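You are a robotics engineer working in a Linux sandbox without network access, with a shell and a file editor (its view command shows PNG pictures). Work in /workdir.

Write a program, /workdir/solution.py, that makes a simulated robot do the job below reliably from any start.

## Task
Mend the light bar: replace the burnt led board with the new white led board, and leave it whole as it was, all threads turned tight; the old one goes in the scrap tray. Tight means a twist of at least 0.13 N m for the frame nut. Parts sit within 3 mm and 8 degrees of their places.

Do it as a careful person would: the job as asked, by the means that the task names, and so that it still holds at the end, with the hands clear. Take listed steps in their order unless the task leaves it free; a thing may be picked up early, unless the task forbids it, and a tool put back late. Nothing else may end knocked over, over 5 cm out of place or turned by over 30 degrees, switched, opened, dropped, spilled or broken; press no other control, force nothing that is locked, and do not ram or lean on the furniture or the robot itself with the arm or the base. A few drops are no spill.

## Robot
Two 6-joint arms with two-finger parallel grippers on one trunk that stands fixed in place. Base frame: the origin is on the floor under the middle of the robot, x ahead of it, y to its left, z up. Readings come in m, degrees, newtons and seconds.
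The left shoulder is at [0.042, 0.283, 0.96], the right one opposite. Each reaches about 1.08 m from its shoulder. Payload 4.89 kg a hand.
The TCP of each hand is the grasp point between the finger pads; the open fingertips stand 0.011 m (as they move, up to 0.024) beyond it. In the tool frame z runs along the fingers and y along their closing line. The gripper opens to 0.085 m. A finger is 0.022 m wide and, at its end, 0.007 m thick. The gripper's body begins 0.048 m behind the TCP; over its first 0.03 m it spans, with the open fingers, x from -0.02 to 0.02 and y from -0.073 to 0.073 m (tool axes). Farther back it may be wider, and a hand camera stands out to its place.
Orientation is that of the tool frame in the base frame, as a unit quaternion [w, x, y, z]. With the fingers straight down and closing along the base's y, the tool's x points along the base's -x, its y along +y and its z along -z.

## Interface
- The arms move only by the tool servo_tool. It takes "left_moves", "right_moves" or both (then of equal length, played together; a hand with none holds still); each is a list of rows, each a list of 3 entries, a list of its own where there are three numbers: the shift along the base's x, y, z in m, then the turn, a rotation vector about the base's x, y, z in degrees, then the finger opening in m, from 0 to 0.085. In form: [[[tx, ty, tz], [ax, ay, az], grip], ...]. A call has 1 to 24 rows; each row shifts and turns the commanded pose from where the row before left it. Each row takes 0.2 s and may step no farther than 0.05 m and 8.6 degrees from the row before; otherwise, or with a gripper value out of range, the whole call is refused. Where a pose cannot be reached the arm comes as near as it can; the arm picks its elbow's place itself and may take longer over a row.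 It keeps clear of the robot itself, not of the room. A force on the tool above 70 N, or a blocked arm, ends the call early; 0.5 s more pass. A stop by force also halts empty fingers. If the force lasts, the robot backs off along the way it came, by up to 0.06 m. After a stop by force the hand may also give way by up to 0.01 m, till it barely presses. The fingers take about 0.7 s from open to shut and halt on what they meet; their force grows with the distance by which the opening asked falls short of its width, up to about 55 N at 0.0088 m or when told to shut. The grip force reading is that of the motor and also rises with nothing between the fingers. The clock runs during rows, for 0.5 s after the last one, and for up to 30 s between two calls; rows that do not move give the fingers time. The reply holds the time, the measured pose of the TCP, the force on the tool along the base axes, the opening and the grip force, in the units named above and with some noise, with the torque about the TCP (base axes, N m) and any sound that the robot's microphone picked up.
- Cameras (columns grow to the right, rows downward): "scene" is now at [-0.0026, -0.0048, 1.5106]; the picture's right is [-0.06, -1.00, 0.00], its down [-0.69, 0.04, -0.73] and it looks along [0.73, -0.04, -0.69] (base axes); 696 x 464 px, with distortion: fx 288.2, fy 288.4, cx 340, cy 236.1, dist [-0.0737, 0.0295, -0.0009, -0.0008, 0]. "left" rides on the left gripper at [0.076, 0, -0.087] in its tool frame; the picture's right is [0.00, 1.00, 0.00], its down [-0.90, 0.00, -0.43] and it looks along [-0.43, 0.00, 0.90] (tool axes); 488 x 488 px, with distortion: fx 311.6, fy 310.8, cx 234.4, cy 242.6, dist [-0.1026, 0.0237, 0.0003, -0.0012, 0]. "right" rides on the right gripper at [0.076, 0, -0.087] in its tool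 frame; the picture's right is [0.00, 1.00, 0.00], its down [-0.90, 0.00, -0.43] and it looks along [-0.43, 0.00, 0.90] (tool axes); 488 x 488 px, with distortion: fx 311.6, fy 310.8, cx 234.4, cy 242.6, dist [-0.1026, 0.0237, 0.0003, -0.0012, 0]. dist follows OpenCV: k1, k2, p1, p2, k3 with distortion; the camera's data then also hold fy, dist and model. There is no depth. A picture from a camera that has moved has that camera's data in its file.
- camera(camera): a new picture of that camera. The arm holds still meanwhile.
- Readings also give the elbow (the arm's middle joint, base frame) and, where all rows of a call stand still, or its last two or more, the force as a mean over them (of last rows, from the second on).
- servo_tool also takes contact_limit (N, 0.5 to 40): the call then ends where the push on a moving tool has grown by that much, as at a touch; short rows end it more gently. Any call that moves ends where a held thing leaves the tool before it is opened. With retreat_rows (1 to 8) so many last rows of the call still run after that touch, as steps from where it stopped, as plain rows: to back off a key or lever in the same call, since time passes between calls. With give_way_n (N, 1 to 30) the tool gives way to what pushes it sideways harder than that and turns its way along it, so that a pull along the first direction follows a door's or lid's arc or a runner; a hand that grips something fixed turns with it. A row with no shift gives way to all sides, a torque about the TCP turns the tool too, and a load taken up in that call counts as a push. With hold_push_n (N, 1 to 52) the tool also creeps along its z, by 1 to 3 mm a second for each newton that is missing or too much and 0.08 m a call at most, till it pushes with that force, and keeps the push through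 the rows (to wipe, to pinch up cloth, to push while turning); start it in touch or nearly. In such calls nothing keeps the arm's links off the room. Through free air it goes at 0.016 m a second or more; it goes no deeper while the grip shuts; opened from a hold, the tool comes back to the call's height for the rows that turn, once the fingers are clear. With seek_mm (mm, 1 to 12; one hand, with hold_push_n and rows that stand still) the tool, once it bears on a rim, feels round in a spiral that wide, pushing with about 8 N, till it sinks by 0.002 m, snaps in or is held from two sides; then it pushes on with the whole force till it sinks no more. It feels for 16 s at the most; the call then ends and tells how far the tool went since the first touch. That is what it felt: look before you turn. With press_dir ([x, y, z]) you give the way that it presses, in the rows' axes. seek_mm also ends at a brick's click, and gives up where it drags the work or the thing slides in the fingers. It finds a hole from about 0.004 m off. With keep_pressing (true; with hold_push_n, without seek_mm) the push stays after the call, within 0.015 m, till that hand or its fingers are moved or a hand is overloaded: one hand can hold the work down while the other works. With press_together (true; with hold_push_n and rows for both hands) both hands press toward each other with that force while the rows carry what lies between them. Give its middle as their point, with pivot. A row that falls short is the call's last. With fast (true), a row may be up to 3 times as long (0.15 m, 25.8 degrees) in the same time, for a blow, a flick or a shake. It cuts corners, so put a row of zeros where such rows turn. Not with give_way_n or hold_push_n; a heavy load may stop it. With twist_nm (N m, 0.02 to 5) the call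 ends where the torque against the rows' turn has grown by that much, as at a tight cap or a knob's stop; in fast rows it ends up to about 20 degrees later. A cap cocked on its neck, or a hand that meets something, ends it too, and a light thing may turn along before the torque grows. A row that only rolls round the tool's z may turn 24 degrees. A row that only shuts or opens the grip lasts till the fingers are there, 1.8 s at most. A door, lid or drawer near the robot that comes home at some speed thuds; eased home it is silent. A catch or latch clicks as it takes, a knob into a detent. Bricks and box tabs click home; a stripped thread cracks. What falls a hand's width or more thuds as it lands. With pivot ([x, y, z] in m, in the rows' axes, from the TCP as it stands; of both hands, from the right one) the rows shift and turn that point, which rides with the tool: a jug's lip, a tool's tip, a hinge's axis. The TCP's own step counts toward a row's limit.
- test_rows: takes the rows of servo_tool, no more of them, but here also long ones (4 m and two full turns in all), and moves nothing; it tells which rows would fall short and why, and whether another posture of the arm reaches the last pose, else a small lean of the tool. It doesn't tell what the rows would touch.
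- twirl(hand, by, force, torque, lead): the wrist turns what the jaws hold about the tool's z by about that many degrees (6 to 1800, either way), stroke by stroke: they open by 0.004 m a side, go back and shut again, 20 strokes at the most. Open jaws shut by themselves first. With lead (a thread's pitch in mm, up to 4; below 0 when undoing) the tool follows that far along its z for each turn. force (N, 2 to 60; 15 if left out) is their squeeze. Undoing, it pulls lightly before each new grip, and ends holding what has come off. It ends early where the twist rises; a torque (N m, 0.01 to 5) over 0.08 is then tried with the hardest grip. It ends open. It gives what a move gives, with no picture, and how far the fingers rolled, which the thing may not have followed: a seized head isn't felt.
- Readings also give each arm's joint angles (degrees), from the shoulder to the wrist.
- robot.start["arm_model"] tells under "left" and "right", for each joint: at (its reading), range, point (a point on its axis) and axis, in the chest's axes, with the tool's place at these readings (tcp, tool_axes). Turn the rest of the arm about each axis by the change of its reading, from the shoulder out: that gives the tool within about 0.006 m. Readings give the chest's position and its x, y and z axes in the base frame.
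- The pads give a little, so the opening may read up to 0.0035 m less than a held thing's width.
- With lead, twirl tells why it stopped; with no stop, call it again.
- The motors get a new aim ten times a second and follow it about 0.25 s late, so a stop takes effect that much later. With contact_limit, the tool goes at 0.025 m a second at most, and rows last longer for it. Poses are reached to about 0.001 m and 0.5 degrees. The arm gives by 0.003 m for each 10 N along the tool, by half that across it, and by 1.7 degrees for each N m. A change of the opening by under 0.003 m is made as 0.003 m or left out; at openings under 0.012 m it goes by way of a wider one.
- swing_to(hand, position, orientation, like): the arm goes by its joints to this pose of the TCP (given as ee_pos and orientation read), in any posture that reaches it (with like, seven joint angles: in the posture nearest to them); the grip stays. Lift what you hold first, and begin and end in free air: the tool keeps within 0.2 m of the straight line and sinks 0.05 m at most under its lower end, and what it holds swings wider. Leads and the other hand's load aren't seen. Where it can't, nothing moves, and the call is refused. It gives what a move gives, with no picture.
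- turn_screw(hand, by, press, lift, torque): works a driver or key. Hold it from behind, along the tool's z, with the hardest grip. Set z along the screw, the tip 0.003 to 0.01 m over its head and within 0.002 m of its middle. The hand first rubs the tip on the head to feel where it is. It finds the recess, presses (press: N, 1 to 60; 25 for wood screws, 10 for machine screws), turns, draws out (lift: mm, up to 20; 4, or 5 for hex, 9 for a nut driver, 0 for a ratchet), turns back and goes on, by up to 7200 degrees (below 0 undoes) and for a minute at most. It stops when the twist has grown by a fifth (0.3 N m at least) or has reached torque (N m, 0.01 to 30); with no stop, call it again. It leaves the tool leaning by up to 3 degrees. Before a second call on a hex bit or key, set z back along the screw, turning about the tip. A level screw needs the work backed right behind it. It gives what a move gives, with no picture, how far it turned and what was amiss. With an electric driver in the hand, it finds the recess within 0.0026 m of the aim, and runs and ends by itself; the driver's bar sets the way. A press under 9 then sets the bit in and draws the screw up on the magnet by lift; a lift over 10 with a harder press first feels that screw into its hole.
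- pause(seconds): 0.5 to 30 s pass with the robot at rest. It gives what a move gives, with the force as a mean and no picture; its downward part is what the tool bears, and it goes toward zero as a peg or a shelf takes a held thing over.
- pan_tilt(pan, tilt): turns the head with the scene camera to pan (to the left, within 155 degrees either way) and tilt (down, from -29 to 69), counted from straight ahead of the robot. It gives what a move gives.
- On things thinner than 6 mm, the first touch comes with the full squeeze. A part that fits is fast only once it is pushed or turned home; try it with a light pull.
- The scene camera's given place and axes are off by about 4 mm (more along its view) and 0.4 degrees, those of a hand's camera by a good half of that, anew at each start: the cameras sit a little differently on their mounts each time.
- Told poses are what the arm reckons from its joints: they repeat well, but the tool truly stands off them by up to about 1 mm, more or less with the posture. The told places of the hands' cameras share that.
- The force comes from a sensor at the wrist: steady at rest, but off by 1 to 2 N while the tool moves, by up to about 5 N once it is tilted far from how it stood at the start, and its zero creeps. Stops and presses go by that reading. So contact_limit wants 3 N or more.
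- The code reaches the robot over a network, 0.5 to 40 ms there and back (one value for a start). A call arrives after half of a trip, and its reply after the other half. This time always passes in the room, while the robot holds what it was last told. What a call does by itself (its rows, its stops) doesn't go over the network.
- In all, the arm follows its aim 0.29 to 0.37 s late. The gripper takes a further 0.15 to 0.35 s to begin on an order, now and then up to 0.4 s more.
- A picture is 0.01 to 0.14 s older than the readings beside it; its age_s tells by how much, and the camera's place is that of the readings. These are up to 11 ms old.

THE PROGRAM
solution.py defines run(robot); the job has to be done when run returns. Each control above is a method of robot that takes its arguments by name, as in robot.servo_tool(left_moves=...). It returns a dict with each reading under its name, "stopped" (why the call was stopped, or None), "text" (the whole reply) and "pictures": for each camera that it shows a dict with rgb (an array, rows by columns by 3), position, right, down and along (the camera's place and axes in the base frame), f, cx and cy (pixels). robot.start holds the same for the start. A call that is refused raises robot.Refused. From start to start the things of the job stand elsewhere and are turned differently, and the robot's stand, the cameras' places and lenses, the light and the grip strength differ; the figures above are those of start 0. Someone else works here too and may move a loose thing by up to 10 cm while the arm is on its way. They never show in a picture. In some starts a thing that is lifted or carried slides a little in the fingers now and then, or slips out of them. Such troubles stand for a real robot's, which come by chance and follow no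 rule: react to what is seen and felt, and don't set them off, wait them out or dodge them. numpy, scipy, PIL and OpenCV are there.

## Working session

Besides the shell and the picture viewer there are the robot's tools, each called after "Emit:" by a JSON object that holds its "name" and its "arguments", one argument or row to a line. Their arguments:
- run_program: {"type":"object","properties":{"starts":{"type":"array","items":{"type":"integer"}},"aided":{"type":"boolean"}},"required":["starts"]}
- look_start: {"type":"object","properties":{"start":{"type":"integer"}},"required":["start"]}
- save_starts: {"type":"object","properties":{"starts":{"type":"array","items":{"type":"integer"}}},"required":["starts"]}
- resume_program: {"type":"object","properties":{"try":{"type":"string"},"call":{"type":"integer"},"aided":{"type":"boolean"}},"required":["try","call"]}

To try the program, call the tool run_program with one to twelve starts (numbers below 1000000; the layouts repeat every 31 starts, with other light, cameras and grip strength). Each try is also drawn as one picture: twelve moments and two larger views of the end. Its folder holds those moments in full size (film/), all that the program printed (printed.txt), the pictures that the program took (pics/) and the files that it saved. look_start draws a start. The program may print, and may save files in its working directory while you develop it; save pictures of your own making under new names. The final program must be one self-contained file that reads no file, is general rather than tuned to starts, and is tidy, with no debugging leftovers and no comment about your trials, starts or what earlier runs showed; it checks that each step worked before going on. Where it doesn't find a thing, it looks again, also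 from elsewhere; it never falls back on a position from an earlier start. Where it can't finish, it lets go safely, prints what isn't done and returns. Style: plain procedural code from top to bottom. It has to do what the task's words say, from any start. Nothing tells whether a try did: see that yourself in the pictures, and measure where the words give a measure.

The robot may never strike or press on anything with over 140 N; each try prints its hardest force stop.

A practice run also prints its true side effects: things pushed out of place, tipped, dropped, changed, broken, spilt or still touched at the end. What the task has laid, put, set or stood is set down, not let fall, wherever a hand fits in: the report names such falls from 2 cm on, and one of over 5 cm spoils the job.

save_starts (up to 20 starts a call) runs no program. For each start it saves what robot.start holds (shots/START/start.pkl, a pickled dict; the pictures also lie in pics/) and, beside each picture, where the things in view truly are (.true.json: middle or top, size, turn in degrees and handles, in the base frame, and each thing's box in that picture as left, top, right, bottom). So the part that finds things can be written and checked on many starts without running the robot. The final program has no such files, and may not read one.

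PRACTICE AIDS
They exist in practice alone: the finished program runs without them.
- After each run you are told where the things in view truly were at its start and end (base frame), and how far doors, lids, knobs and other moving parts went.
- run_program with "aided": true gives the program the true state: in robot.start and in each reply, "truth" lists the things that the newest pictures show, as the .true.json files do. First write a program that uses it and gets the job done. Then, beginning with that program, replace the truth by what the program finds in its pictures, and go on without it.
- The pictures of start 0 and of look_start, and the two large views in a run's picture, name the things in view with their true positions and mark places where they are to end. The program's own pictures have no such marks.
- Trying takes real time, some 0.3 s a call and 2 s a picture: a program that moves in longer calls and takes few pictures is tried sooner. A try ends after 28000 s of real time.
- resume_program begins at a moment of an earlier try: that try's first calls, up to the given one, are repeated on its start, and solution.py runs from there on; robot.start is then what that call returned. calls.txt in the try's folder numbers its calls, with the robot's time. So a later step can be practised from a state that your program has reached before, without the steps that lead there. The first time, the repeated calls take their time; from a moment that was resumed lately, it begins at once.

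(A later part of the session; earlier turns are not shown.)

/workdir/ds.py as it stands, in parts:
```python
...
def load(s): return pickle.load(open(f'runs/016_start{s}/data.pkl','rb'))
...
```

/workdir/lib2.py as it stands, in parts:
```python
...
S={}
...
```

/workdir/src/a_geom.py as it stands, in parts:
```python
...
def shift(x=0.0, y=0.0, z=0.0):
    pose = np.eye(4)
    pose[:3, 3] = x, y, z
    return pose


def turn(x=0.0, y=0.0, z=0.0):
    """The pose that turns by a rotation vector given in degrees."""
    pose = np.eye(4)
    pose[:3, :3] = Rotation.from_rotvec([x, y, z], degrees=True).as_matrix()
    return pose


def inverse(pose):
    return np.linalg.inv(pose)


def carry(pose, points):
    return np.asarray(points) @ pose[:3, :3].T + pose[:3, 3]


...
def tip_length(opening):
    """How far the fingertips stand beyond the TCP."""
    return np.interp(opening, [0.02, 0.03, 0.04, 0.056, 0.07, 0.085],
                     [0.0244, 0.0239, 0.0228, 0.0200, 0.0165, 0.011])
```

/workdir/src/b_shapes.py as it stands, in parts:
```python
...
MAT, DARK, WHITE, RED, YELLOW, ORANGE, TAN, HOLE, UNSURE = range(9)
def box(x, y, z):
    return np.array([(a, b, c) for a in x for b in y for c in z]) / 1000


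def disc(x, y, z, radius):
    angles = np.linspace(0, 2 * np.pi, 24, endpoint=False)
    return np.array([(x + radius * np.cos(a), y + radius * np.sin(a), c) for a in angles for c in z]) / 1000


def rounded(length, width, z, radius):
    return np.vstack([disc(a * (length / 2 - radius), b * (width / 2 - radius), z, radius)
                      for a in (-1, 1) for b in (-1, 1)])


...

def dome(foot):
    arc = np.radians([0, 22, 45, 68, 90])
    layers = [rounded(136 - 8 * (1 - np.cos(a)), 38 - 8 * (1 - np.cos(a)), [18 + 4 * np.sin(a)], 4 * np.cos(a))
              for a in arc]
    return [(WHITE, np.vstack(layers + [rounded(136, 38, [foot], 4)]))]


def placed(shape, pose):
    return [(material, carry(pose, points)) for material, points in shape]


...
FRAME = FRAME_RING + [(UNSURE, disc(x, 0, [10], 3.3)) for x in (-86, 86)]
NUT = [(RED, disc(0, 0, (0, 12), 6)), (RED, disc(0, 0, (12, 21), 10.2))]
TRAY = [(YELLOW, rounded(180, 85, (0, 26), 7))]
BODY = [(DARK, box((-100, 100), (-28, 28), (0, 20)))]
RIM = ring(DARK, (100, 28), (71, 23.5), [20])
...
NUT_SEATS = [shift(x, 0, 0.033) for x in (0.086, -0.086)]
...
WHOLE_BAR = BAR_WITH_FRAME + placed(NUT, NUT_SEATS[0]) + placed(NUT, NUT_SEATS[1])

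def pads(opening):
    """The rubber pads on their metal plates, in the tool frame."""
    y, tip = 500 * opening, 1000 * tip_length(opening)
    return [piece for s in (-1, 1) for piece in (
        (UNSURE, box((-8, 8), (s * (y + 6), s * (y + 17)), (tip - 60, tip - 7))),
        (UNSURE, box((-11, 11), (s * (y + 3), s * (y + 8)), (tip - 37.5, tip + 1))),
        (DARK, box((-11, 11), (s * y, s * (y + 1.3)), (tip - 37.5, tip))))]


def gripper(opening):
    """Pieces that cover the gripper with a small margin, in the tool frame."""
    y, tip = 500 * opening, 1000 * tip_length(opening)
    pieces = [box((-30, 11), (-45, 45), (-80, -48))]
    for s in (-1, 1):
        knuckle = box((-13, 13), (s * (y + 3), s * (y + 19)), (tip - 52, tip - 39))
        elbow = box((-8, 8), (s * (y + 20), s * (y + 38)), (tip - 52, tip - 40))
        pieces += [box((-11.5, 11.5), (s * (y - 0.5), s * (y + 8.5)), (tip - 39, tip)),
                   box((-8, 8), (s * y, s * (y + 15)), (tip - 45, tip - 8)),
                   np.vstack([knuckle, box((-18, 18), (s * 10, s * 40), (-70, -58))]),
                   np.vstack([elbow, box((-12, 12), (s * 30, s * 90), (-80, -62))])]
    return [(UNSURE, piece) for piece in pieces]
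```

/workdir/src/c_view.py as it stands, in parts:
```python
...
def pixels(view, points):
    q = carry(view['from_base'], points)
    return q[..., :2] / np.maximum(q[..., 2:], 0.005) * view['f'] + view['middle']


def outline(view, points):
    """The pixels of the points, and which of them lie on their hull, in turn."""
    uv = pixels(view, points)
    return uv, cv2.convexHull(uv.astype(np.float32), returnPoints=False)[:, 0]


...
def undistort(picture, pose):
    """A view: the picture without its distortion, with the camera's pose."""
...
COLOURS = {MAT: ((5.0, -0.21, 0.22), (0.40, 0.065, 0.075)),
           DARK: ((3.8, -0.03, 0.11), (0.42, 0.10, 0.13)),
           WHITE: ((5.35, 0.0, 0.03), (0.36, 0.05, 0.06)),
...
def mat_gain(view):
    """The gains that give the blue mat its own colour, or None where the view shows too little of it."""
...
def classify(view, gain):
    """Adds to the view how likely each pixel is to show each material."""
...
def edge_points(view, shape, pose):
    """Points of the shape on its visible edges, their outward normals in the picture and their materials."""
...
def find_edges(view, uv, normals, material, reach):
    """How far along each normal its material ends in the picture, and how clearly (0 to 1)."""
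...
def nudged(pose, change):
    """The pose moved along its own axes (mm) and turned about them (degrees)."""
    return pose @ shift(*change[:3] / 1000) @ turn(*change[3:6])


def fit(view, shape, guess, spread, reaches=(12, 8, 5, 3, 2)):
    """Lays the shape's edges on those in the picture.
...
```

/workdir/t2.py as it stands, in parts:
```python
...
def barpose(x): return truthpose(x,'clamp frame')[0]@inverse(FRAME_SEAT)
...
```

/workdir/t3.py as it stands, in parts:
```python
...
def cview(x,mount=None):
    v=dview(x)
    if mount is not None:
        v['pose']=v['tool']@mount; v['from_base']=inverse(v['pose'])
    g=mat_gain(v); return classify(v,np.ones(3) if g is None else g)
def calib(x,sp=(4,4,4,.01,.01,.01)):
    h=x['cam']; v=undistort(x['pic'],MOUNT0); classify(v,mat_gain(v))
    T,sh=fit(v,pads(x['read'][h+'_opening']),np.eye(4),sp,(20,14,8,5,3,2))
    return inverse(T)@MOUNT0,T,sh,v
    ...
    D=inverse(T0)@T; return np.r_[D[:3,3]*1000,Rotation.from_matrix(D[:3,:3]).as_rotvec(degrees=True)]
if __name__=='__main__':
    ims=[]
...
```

View /workdir/a.png

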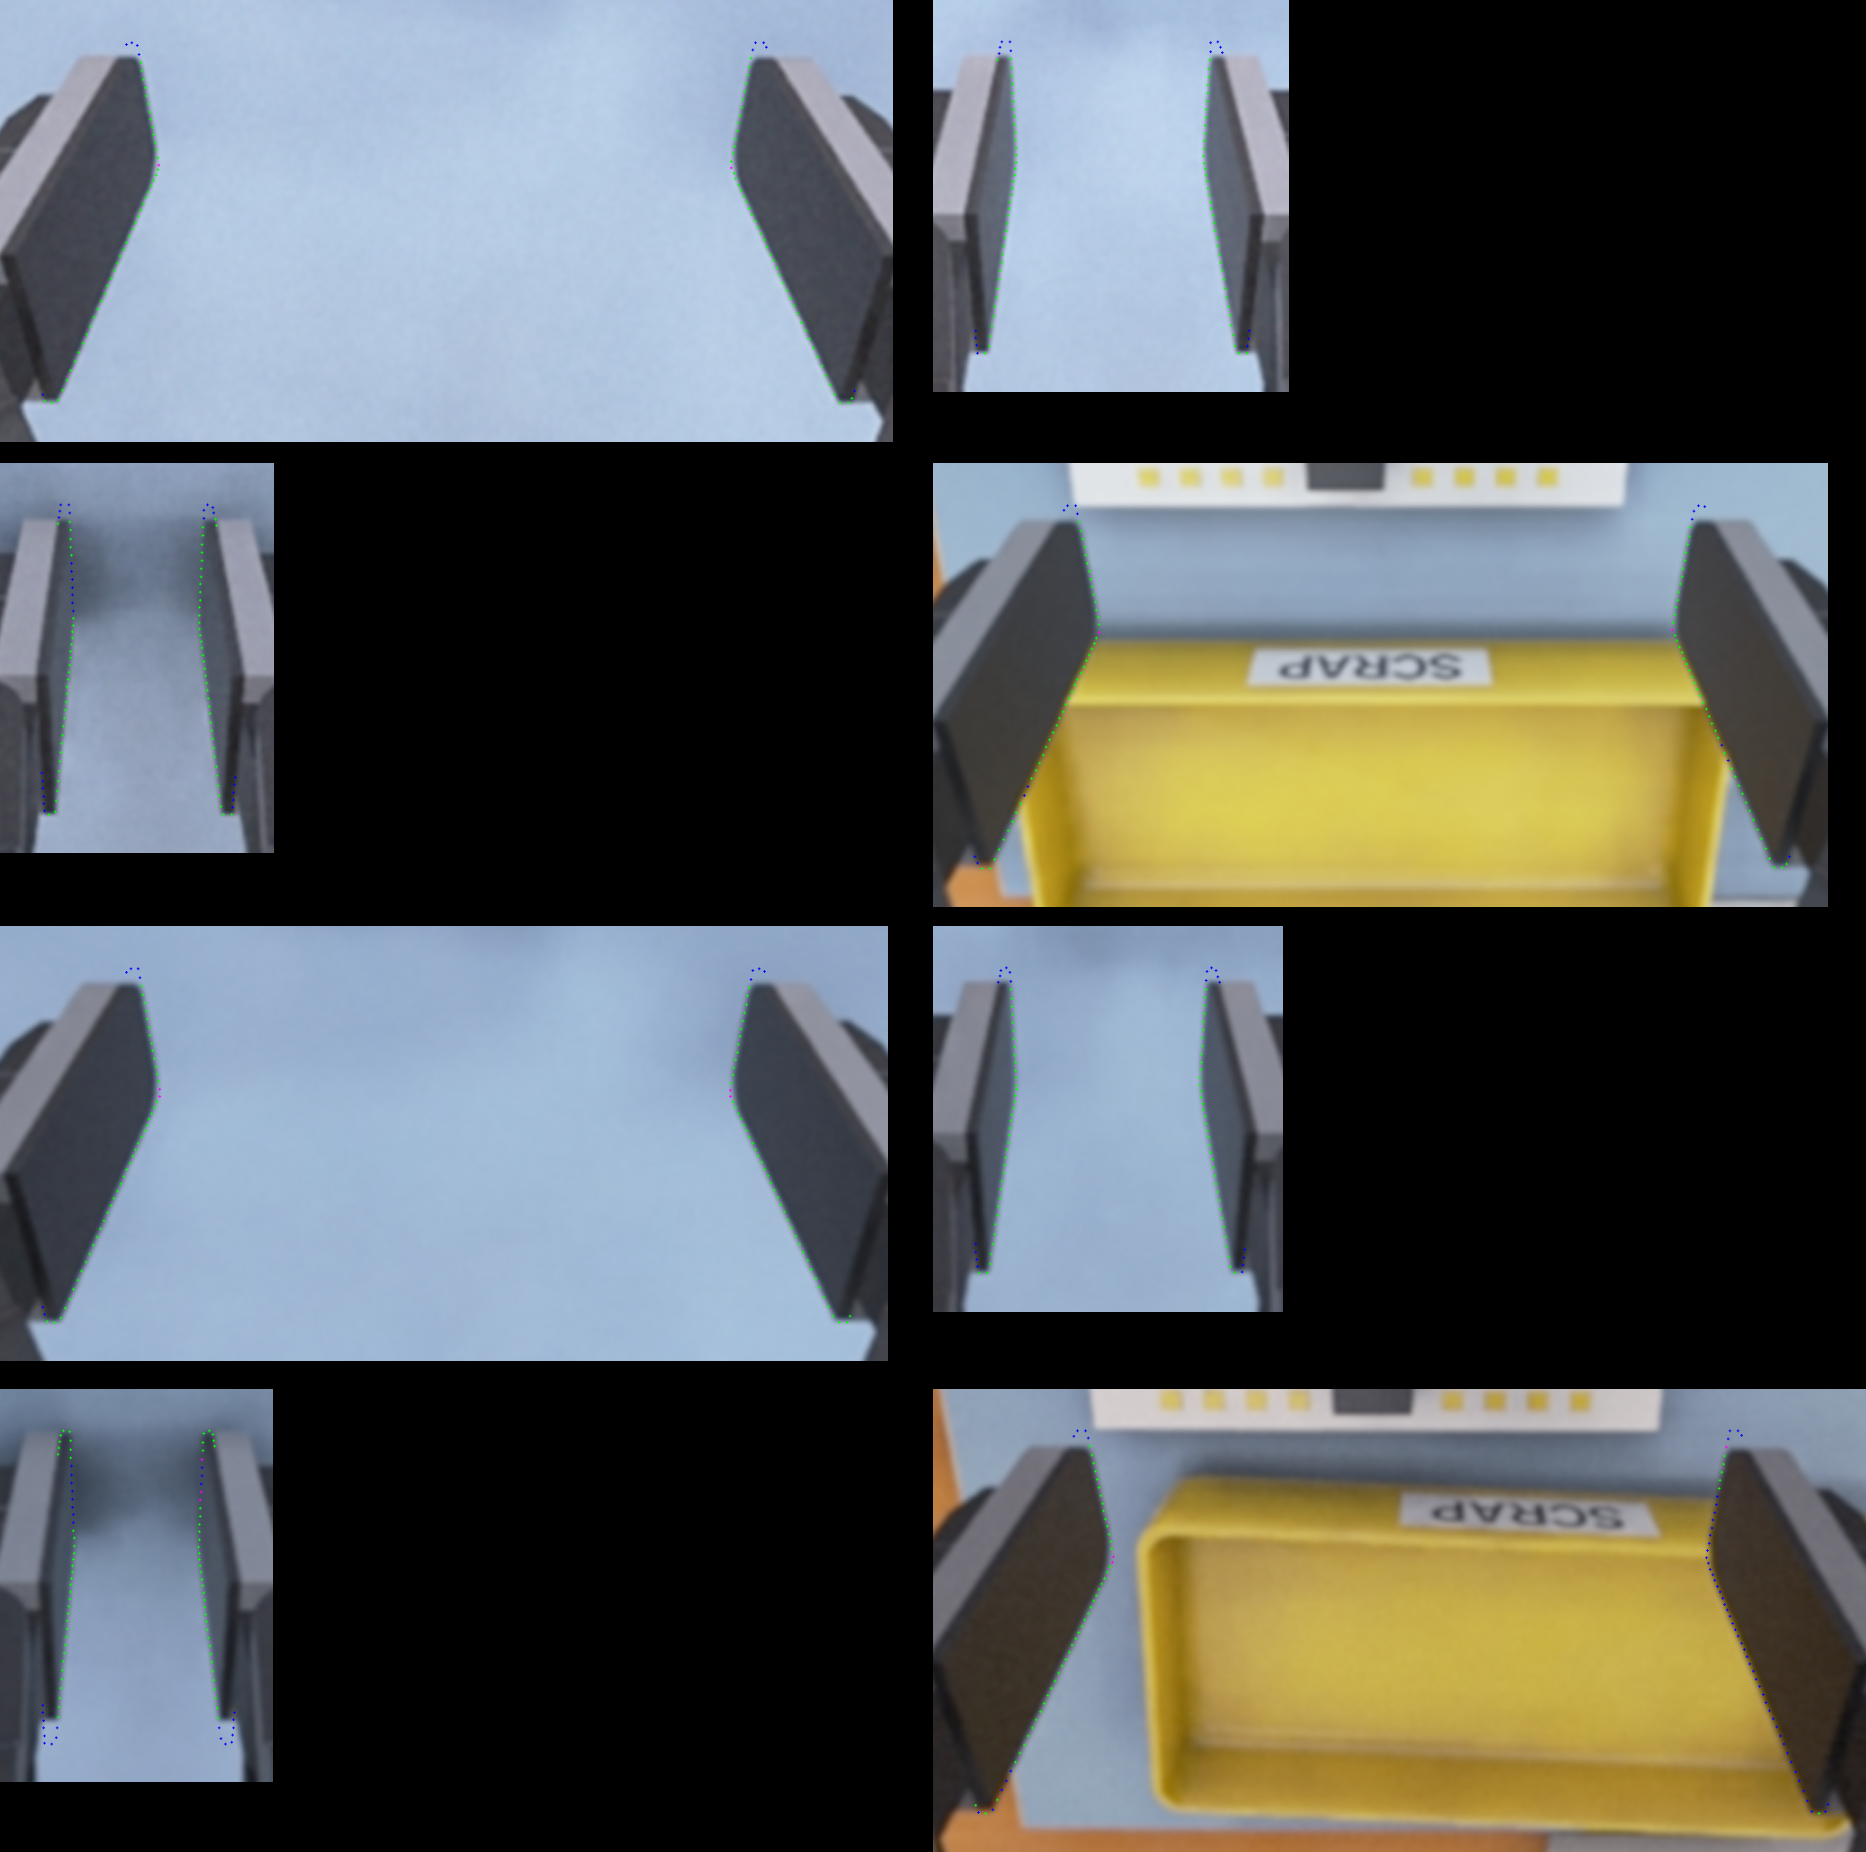

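```bash
cd /workdir && cat > t4.py <<'E'
from t3 import *
from scipy.optimize import least_squares
def padsP(opening,r=3.0,L=37.5,W=11,dy=0):
    y, tip = 500 * opening+dy, 1000 * tip_length(opening)
    a=np.radians([0,30,60,90])
    prof=[(s*(W-r+r*np.cos(t)),tip-r+r*np.sin(t)) for s in(-1,1) for t in a]+[(-W,tip-L),(W,tip-L)]
    return [piece for s in (-1, 1) for piece in (
        (UNSURE, box((-8, 8), (s * (y + 6), s * (y + 17)), (tip - 60, tip - 7))),
        (UNSURE, box((-11, 11), (s * (y + 3), s * (y + 8)), (tip - 37.5, tip + 1))),
        (DARK, np.array([(x,s*yy,z) for x,z in prof for yy in (y,y+1.3)])/1000))]
def barmount(s):
    D=[x for x in load(s)['D'] if x['tag'] in('bar','nut') ]
    B0=barpose(D[0]); c=np.zeros(14)
    def M(c): return shift(*c[:3]/1000)@shift(0.0757,0,-0.0869)@turn(*c[3:6])@turn(0,0,90)@turn(-25.46,0,0)
    def Bp(c): return nudged(B0,c[6:12])
    V=[cview(x) for x in D]
    for reach in (8,5,3,2,2):
        obs=[]
        for v in V:
            v['pose']=v['tool']@M(c); v['from_base']=inverse(v['pose'])
            P,n,m=edge_points(v,WHOLE_BAR,Bp(c)); k=m!=ORANGE; P,n,m=P[k],n[k],m[k]
            uv=pixels(v,carry(Bp(c),P)); o,cl=find_edges(v,uv,n,m,reach); k=cl>.3
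            obs.append((v,P[k],n[k],((uv*n).sum(1)+o)[k],m[k]))
        def res(c):
            out=[]
            for v,P,n,w,m in obs:
                v['from_base']=inverse(v['tool']@M(c)); out.append((pixels(v,carry(Bp(c),P))*n).sum(1)+c[12]*(m==WHITE)+c[13]*(m==DARK)-w)
            return np.concatenate(out+[c[3:6]/0.1,c[8:9]/0.3,c[9:11]/0.03])
        r=least_squares(res,c,loss='cauchy',f_scale=reach*.3); c=r.x
    return c,np.median(np.abs(r.fun)),M(c)
if __name__=='__main__':
    Ms={}
    for s in STARTS:
        c,e,M=barmount(s); Ms[s]=M; print(s,'mount',c[:6],'bar',c[6:12],c[12:],round(e,2),'touch',load(s)['D'][10]['read']['left_ee_pos'][2])
    pickle.dump(Ms,open('mounts.pkl','wb'))
    for r,L in ((2,37.5),(3,37.5),(4,37.5),(5,37.5),(3,36.5),(3,38.5)):
        E=[];S=[]
        for s in STARTS:
            D=load(s)['D']; e=[]
            for i in (2,3):
                x=D[i]; v=undistort(x['pic'],MOUNT0); classify(v,mat_gain(v))
                T,sh=fit(v,padsP(x['read']['left_opening'],r,L),np.eye(4),(4,4,4,.01,.01,.01),(20,14,8,5,3,2))
                M=inverse(T)@MOUNT0; q=inverse(Ms[s])@np.array([0,0,.025,1]); e+=list((M@q)[:3]*1000-[0,0,25]); S.append(sh)
            E.append(e)
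        print(r,L,np.mean(E,0),np.std(E,0),np.mean(S).round(3))
E
python3 t4.py
```

```text
0 mount [ 0.63 -0.59 -0.81  0.14 -0.19  0.04] bar [ 0.75 -0.05  0.46  0.42 -0.08 -0.22] [0.54 0.1 ] 0.31 touch 0.7846
1 mount [ 0.98 -0.8  -1.85 -0.09 -0.28  0.22] bar [ 0.37  0.16  0.69  0.73 -0.12 -0.2 ] [0.52 0.12] 0.3 touch 0.7839
5 mount [-0.04 -0.1  -2.99  0.05 -0.23  0.26] bar [ 0.87 -0.38  1.3   0.5  -0.06 -0.44] [0.62 0.04] 0.27 touch 0.784
14 mount [-0.67 -1.25 -1.88  0.38 -0.4  -0.27] bar [ 0.44  0.48  0.2   0.54 -0.23  0.16] [0.52 0.08] 0.28 touch 0.7846
21 mount [-0.17 -0.82 -1.49 -0.11  0.11  0.08] bar [-0.43  0.97  0.35  0.62 -0.03 -0.04] [0.49 0.11] 0.24 touch 0.7847
27 mount [-1.74 -1.1  -2.93 -0.11 -0.1   0.15] bar [-0.43  0.72  0.37  0.44  0.04 -0.08] [0.57 0.07] 0.24 touch 0.7841
28 mount [ 0.68 -0.91 -1.92 -0.16 -0.15  0.3 ] bar [ 0.6  -0.11 -0.58  0.54 -0.05 -0.32] [0.47 0.12] 0.24 touch 0.7847
22 mount [-0.07 -1.41  1.77 -0.2  -0.06  0.02] bar [-0.35 -0.05 -0.69  0.44 -0.02 -0.02] [0.79 0.1 ] 0.27 touch 0.7839
2 37.5 [-0.44 -0.11  1.03 -0.9  -0.07  1.51] [0.15 0.11 0.7  0.28 0.1  0.79] 0.871
3 37.5 [-0.44 -0.11  1.05 -0.88 -0.07  1.51] [0.14 0.11 0.72 0.26 0.1  0.78] 0.891
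4 37.5 [-0.42 -0.11  1.04 -0.82 -0.07  1.48] [0.14 0.1  0.7  0.31 0.1  0.77] 0.918
5 37.5 [-0.41 -0.11  0.96 -0.77 -0.07  1.46] [0.16 0.1  0.69 0.29 0.1  0.8 ] 0.939
3 36.5 [-0.44 -0.12  1.22 -0.83 -0.07  2.36] [0.14 0.11 0.75 0.34 0.1  0.79] 0.887
3 38.5 [-0.44 -0.11  1.15 -0.84 -0.08  1.33] [0.14 0.11 0.71 0.33 0.1  1.  ] 0.856
```

```bash
cd /workdir && cat > t5.py <<'E'
from t4 import *
Ms=pickle.load(open('mounts.pkl','rb'))
P0=dict(dl=136,dw=38,df=4,dr=4,dh=22,fl=100,fw=28,fh=10,bl=100,bw=28,nr=10.2,nh=21,nb=12,sr=6)
def shp(q):
    arc=np.radians([0,22,45,68,90]); f=q['df']
    lay=[rounded(q['dl']-2*f*(1-np.cos(a)),q['dw']-2*f*(1-np.cos(a)),[q['dh']-f+f*np.sin(a)],max(q['dr']-f*(1-np.cos(a)),0.01)) for a in arc]
    dm=[(WHITE,np.vstack(lay+[rounded(q['dl'],q['dw'],[13],q['dr'])]))]
    nut=[(RED,disc(0,0,(0,q['nb']),q['sr'])),(RED,disc(0,0,(q['nb'],q['nh']),q['nr']))]
    return JIG+[(DARK,box((-q['bl'],q['bl']),(-q['bw'],q['bw']),(0,20))),(DARK,box((-q['fl'],q['fl']),(-q['fw'],q['fw']),(23,23+q['fh'])))]+placed(dm,DIFFUSER_SEAT)+placed(nut,NUT_SEATS[0])+placed(nut,NUT_SEATS[1])
def sdist(v,pts,obs):
    uv,h=outline(v,pts); a=uv[h]; d=np.roll(a,-1,0)-a; n=d[:,::-1]*[1,-1]/(np.linalg.norm(d,axis=1)[:,None]+1e-12)
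    return (obs@n.T-(a*n).sum(1)).max(1)
if __name__=='__main__':
  for s in (0,1,21,28):
    D=[x for x in load(s)['D'] if x['tag'] in('bar','nut')]
    V=[cview(x,Ms[s]) for x in D]; B0=barpose(D[0]); obs=[]; S0=shp(P0)
    for v in V:
        B,_=fit(v,S0,B0,(2,2,1,.5,.5,1))
        P,n,m=edge_points(v,S0,B); uv=pixels(v,carry(B,P)); o,cl=find_edges(v,uv,n,m,3); k=(cl>.4)&(m!=ORANGE)
        d=np.array([np.abs(sdist(v,carry(B,p),uv))+9*(mm!=m) for mm,p in S0]); own=d.argmin(0)
        obs.append([(j,(uv+n*o[:,None])[k&(own==j)]) for j in set(own[k])])
    keys=list(P0)
    def res(c):
        S=shp(dict(zip(keys,np.array(list(P0.values()))+c[13:]))); M=shift(*c[:3]/1000)@Ms[s]@turn(*c[3:6]); B=nudged(B0,c[6:12]); out=[]
        for v,ob in zip(V,obs):
            v['from_base']=inverse(v['tool']@M)
            out+=[sdist(v,carry(B,S[j][1]),o) for j,o in ob]
        r=np.concatenate(out); r=r/np.sqrt(1+(r/.8)**2)
        return np.r_[r,c[13:]/1.5,c[8]/.3,c[12],c[3:6]/.3]
    r=least_squares(res,np.zeros(13+len(keys)),diff_step=None,x_scale=1,max_nfev=15); c=r.x
    print(s,c[:12],np.median(np.abs(r.fun)).round(2)); print({k:round(float(P0[k]+x),1) for k,x in zip(keys,c[13:])})
E
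time python3 t5.py
```

```text
0 [-0.42 -0.07 -0.57  0.02  0.02  0.1   0.54 -0.48  0.36 -0.22  0.   -0.28] 0.22
{'dl': 135.8, 'dw': 38.2, 'df': 4.9, 'dr': 4.3, 'dh': 24.2, 'fl': 99.8, 'fw': 28.0, 'fh': 11.3, 'bl': 99.9, 'bw': 27.1, 'nr': 10.2, 'nh': 21.6, 'nb': 12.7, 'sr': 5.8}
1 [-0.09  0.03 -0.23 -0.01 -0.    0.01  0.3  -0.18  0.35  0.19 -0.1  -0.2 ] 0.22
{'dl': 136.3, 'dw': 38.5, 'df': 5.9, 'dr': 4.4, 'dh': 24.3, 'fl': 100.0, 'fw': 28.1, 'fh': 11.0, 'bl': 100.4, 'bw': 27.4, 'nr': 10.2, 'nh': 21.6, 'nb': 12.8, 'sr': 5.8}
21 [-0.21  0.04 -0.24  0.02 -0.01 -0.   -0.51  0.68  0.06  0.14  0.01 -0.02] 0.18
{'dl': 136.2, 'dw': 38.4, 'df': 5.7, 'dr': 4.5, 'dh': 24.2, 'fl': 100.0, 'fw': 28.1, 'fh': 10.8, 'bl': 100.1, 'bw': 27.4, 'nr': 10.2, 'nh': 21.5, 'nb': 12.7, 'sr': 5.9}
28 [-0.41 -0.09 -0.26  0.02  0.03  0.    0.44 -0.35 -0.58  0.1   0.01 -0.29] 0.19
{'dl': 135.8, 'dw': 38.3, 'df': 5.5, 'dr': 4.2, 'dh': 24.1, 'fl': 99.8, 'fw': 28.1, 'fh': 10.8, 'bl': 100.0, 'bw': 27.4, 'nr': 10.2, 'nh': 21.2, 'nb': 12.6, 'sr': 5.9}
real	0m20.035s
user	0m24.992s
sys	0m0.517s
```

```bash
cd /workdir && python3 - <<'E'
s=open('src/b_shapes.py').read()
a=s.index('def dome'); b=s.index('def placed')
s=s[:a]+'''def dome(foot):
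    layers = [rounded(126 + 10 * np.cos(a), 28.3 + 10 * np.cos(a), [18.4 + 5 * np.sin(a)], 4.5 * np.cos(a))
              for a in np.radians([0, 22, 45, 68, 90])]
    return [(WHITE, np.vstack(layers + [rounded(136, 38.3, [foot], 4.5)]))]


'''+s[b:]
s=s.replace("box((-100, 100), (-28, 28), (0, 20)))]","np.vstack([box((-100, 100), (-27.4, 27.4), [0]), box((-100, 100), (-28, 28), [20])]))]")
s=s.replace("disc(0, 0, (0, 12), 6)","disc(0, 0, (0, 12), 5.9)")
a=s.index('def pads'); b=s.index('def gripper')
s=s[:a]+'''def pads(opening):
    """The rubber pads on their metal plates, in the tool frame."""
    y, tip = 500 * opening, 1000 * tip_length(opening)
    face = [(s * (6 + 5 * np.cos(a)), tip - 5 + 5 * np.sin(a)) for s in (-1, 1) for a in np.radians([0, 30, 60, 90])]
    face += [(-11, tip - 37.5), (11, tip - 37.5)]
    return [piece for s in (-1, 1) for piece in (
        (UNSURE, box((-8, 8), (s * (y + 6), s * (y + 17)), (tip - 60, tip - 7))),
        (UNSURE, box((-11, 11), (s * (y + 3), s * (y + 8)), (tip - 37.5, tip))),
        (DARK, np.array([(x, s * (y + t), z) for x, z in face for t in (0, 1.3)]) / 1000))]


'''+s[b:]
open('src/b_shapes.py','w').write(s)
s=open('src/c_view.py').read()
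s=s.replace("DARK: ((3.8, -0.03, 0.11), (0.42, 0.10, 0.13))","DARK: ((3.75, -0.01, 0.07), (0.42, 0.11, 0.17))")
open('src/c_view.py','w').write(s)
E
cat > t6.py <<'E'
from t4 import *
Ms={}
for s in STARTS:
    D=load(s)['D']
    M,T,sh,v=calib(D[2]); M2,T2,sh2,v=calib(D[15]); Ms[s]={'left':M,'right':M2}
    print(s,'fingers',dif(T,np.eye(4))[:3],round(sh,2),dif(T2,np.eye(4))[:3],round(sh2,2), 'touch',D[10]['read']['left_ee_pos'][2])
    E=[]
    for x in D:
        if x['tag'] in('bar','nut') or (x['tag']=='survey' and x['cam']=='left'):
            v=cview(x,M); B0=barpose(x); B,sh=fit(v,WHOLE_BAR,B0@shift(.002,-.002,0),(4,4,1.5,.2,.2,1.5)); e=np.r_[dif(B,B0),sh]
            N0=B0@NUT_SEATS[1]; N,sh=fit(v,NUT,N0,(3,3,.5,.1,.1,.1)); E.append(np.r_[e,dif(N,N0)[:3],sh])
    E=np.array(E)
    if s in(0,22): print(E)
    print('  mean',E.mean(0),'\n  std ',E.std(0))
pickle.dump(Ms,open('mounts.pkl','wb'))
E
python3 t6.py
```

```text
0 fingers [0.27 1.17 0.21] 0.98 [-0.16 -1.6  -0.19] 0.98 touch 0.7846
[[ 1.22 -0.29 -0.29  0.02 -0.01 -0.17  0.81  0.97 -0.39 -0.01  0.85]
 [ 0.58 -0.08 -0.53  0.01  0.02 -0.17  0.88  0.73 -0.22 -0.01  1.  ]
 [ 0.52 -0.42 -0.69 -0.    0.03 -0.2   0.92  0.58 -0.38 -0.01  0.9 ]
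 [ 0.11 -0.27 -0.23  0.03  0.05 -0.2   0.86  0.71 -0.1  -0.01  0.92]
 [ 0.52 -0.1  -0.68  0.09 -0.12 -0.13  0.92  0.9  -0.17 -0.04  1.  ]
 [ 0.6  -0.1  -0.09 -0.02 -0.09 -0.23  0.95  0.96  0.16 -0.03  1.  ]
 [ 1.12  0.31 -0.24  0.08 -0.03 -0.3   0.8   1.12  0.08 -0.01  1.  ]
 [ 0.76  0.09 -0.71 -0.04  0.06 -0.02  0.78  0.86 -0.13 -0.01  0.94]
 [ 0.92 -0.02  0.28  0.04  0.   -0.2   0.97  0.92  0.14 -0.03  0.96]
 [ 0.45 -0.26  0.32 -0.08  0.03 -0.17  0.69  0.51 -0.14  0.02  0.9 ]]
  mean [ 0.68 -0.11 -0.29  0.01 -0.01 -0.18  0.86  0.83 -0.12 -0.01  0.95] 
  std  [0.32 0.2  0.36 0.05 0.06 0.07 0.08 0.18 0.19 0.02 0.05]
1 fingers [-0.06  1.22  0.5 ] 0.98 [-2.07  0.61  2.54] 0.9 touch 0.7839
  mean [ 0.42 -0.02 -0.84  0.02 -0.01  0.07  0.87  0.71 -0.57 -0.04  0.95] 
  std  [0.49 0.39 0.32 0.05 0.08 0.15 0.07 0.54 0.36 0.01 0.05]
5 fingers [0.63 0.59 1.11] 0.98 [1.09 2.06 1.13] 0.96 touch 0.784
  mean [ 0.69 -0.5  -0.84 -0.01  0.02 -0.15  0.85  1.02 -0.62 -0.05  0.94] 
  std  [0.34 0.44 0.43 0.03 0.12 0.07 0.06 0.49 0.45 0.02 0.07]
14 fingers [1.94 1.72 1.81] 0.97 [ 2.35  1.84 -2.5 ] 0.98 touch 0.7846
  mean [ 0.14 -0.05 -0.54 -0.01  0.   -0.12  0.86  0.4  -0.24 -0.01  0.94] 
  std  [0.33 0.36 0.68 0.05 0.1  0.09 0.08 0.33 0.4  0.02 0.06]
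21 fingers [0.48 0.8  0.77] 0.98 [-0.28  0.79  2.93] 0.98 touch 0.7847
  mean [-0.41  1.05 -0.13  0.04 -0.    0.06  0.87 -0.33  0.68  0.01  0.97] 
  std  [0.41 0.39 0.4  0.04 0.03 0.05 0.07 0.34 0.19 0.02 0.06]
27 fingers [2.15 1.05 1.75] 0.97 [ 1.43 -3.09 -4.19] 0.61 touch 0.7841
  mean [-0.59  0.51 -0.54  0.    0.02  0.1   0.81 -0.17  0.06 -0.03  0.93] 
  std  [0.35 0.2  0.2  0.03 0.08 0.06 0.1  0.4  0.31 0.02 0.09]
28 fingers [0.14 1.13 2.31] 0.98 [ 0.16  1.88 -1.72] 0.97 touch 0.7847
  mean [ 0.66 -0.16 -0.16  0.01 -0.    0.03  0.85  0.8  -0.36 -0.01  0.96] 
  std  [0.32 0.31 0.28 0.05 0.08 0.09 0.08 0.19 0.39 0.02 0.05]
22 fingers [ 0.76  1.08 -2.37] 0.98 [ 0.65 -2.18 -4.17] 0.93 touch 0.7839
[[-0.45 -0.2  -1.14  0.02  0.02  0.09  0.8  -0.49 -0.81 -0.01  0.78]
 [-0.19 -0.05 -1.11  0.01 -0.01  0.08  0.87  0.29 -0.65 -0.04  0.97]
 [-0.17 -0.6  -0.83 -0.05  0.13  0.06  0.83  0.06 -0.76 -0.05  0.8 ]
 [-0.88 -0.68 -0.52 -0.04  0.14  0.02  0.82 -0.01 -0.66 -0.01  0.98]
 [-0.38  0.12 -1.17  0.06 -0.13  0.04  0.92  0.59 -0.5  -0.09  1.  ]
 [-0.72 -0.16 -0.49 -0.04 -0.17  0.01  0.93  0.35 -0.14 -0.07  0.95]
 [-0.11  0.39 -1.2   0.09 -0.04  0.02  0.8   0.42 -1.67 -0.14  1.  ]
 [-0.17  0.13 -1.51  0.09  0.04  0.15  0.76 -0.11 -0.85 -0.07  0.88]
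 [-0.44 -0.16 -0.64  0.03 -0.03 -0.09  0.92  0.05 -0.11 -0.06  0.94]
 [-0.66 -0.25 -0.45  0.    0.03 -0.04  0.77 -0.81 -0.26 -0.06  0.92]]
  mean [-0.42 -0.15 -0.91  0.02 -0.    0.03  0.84  0.03 -0.64 -0.06  0.92] 
  std  [0.25 0.31 0.35 0.05 0.1  0.06 0.06 0.41 0.43 0.04 0.07]
```

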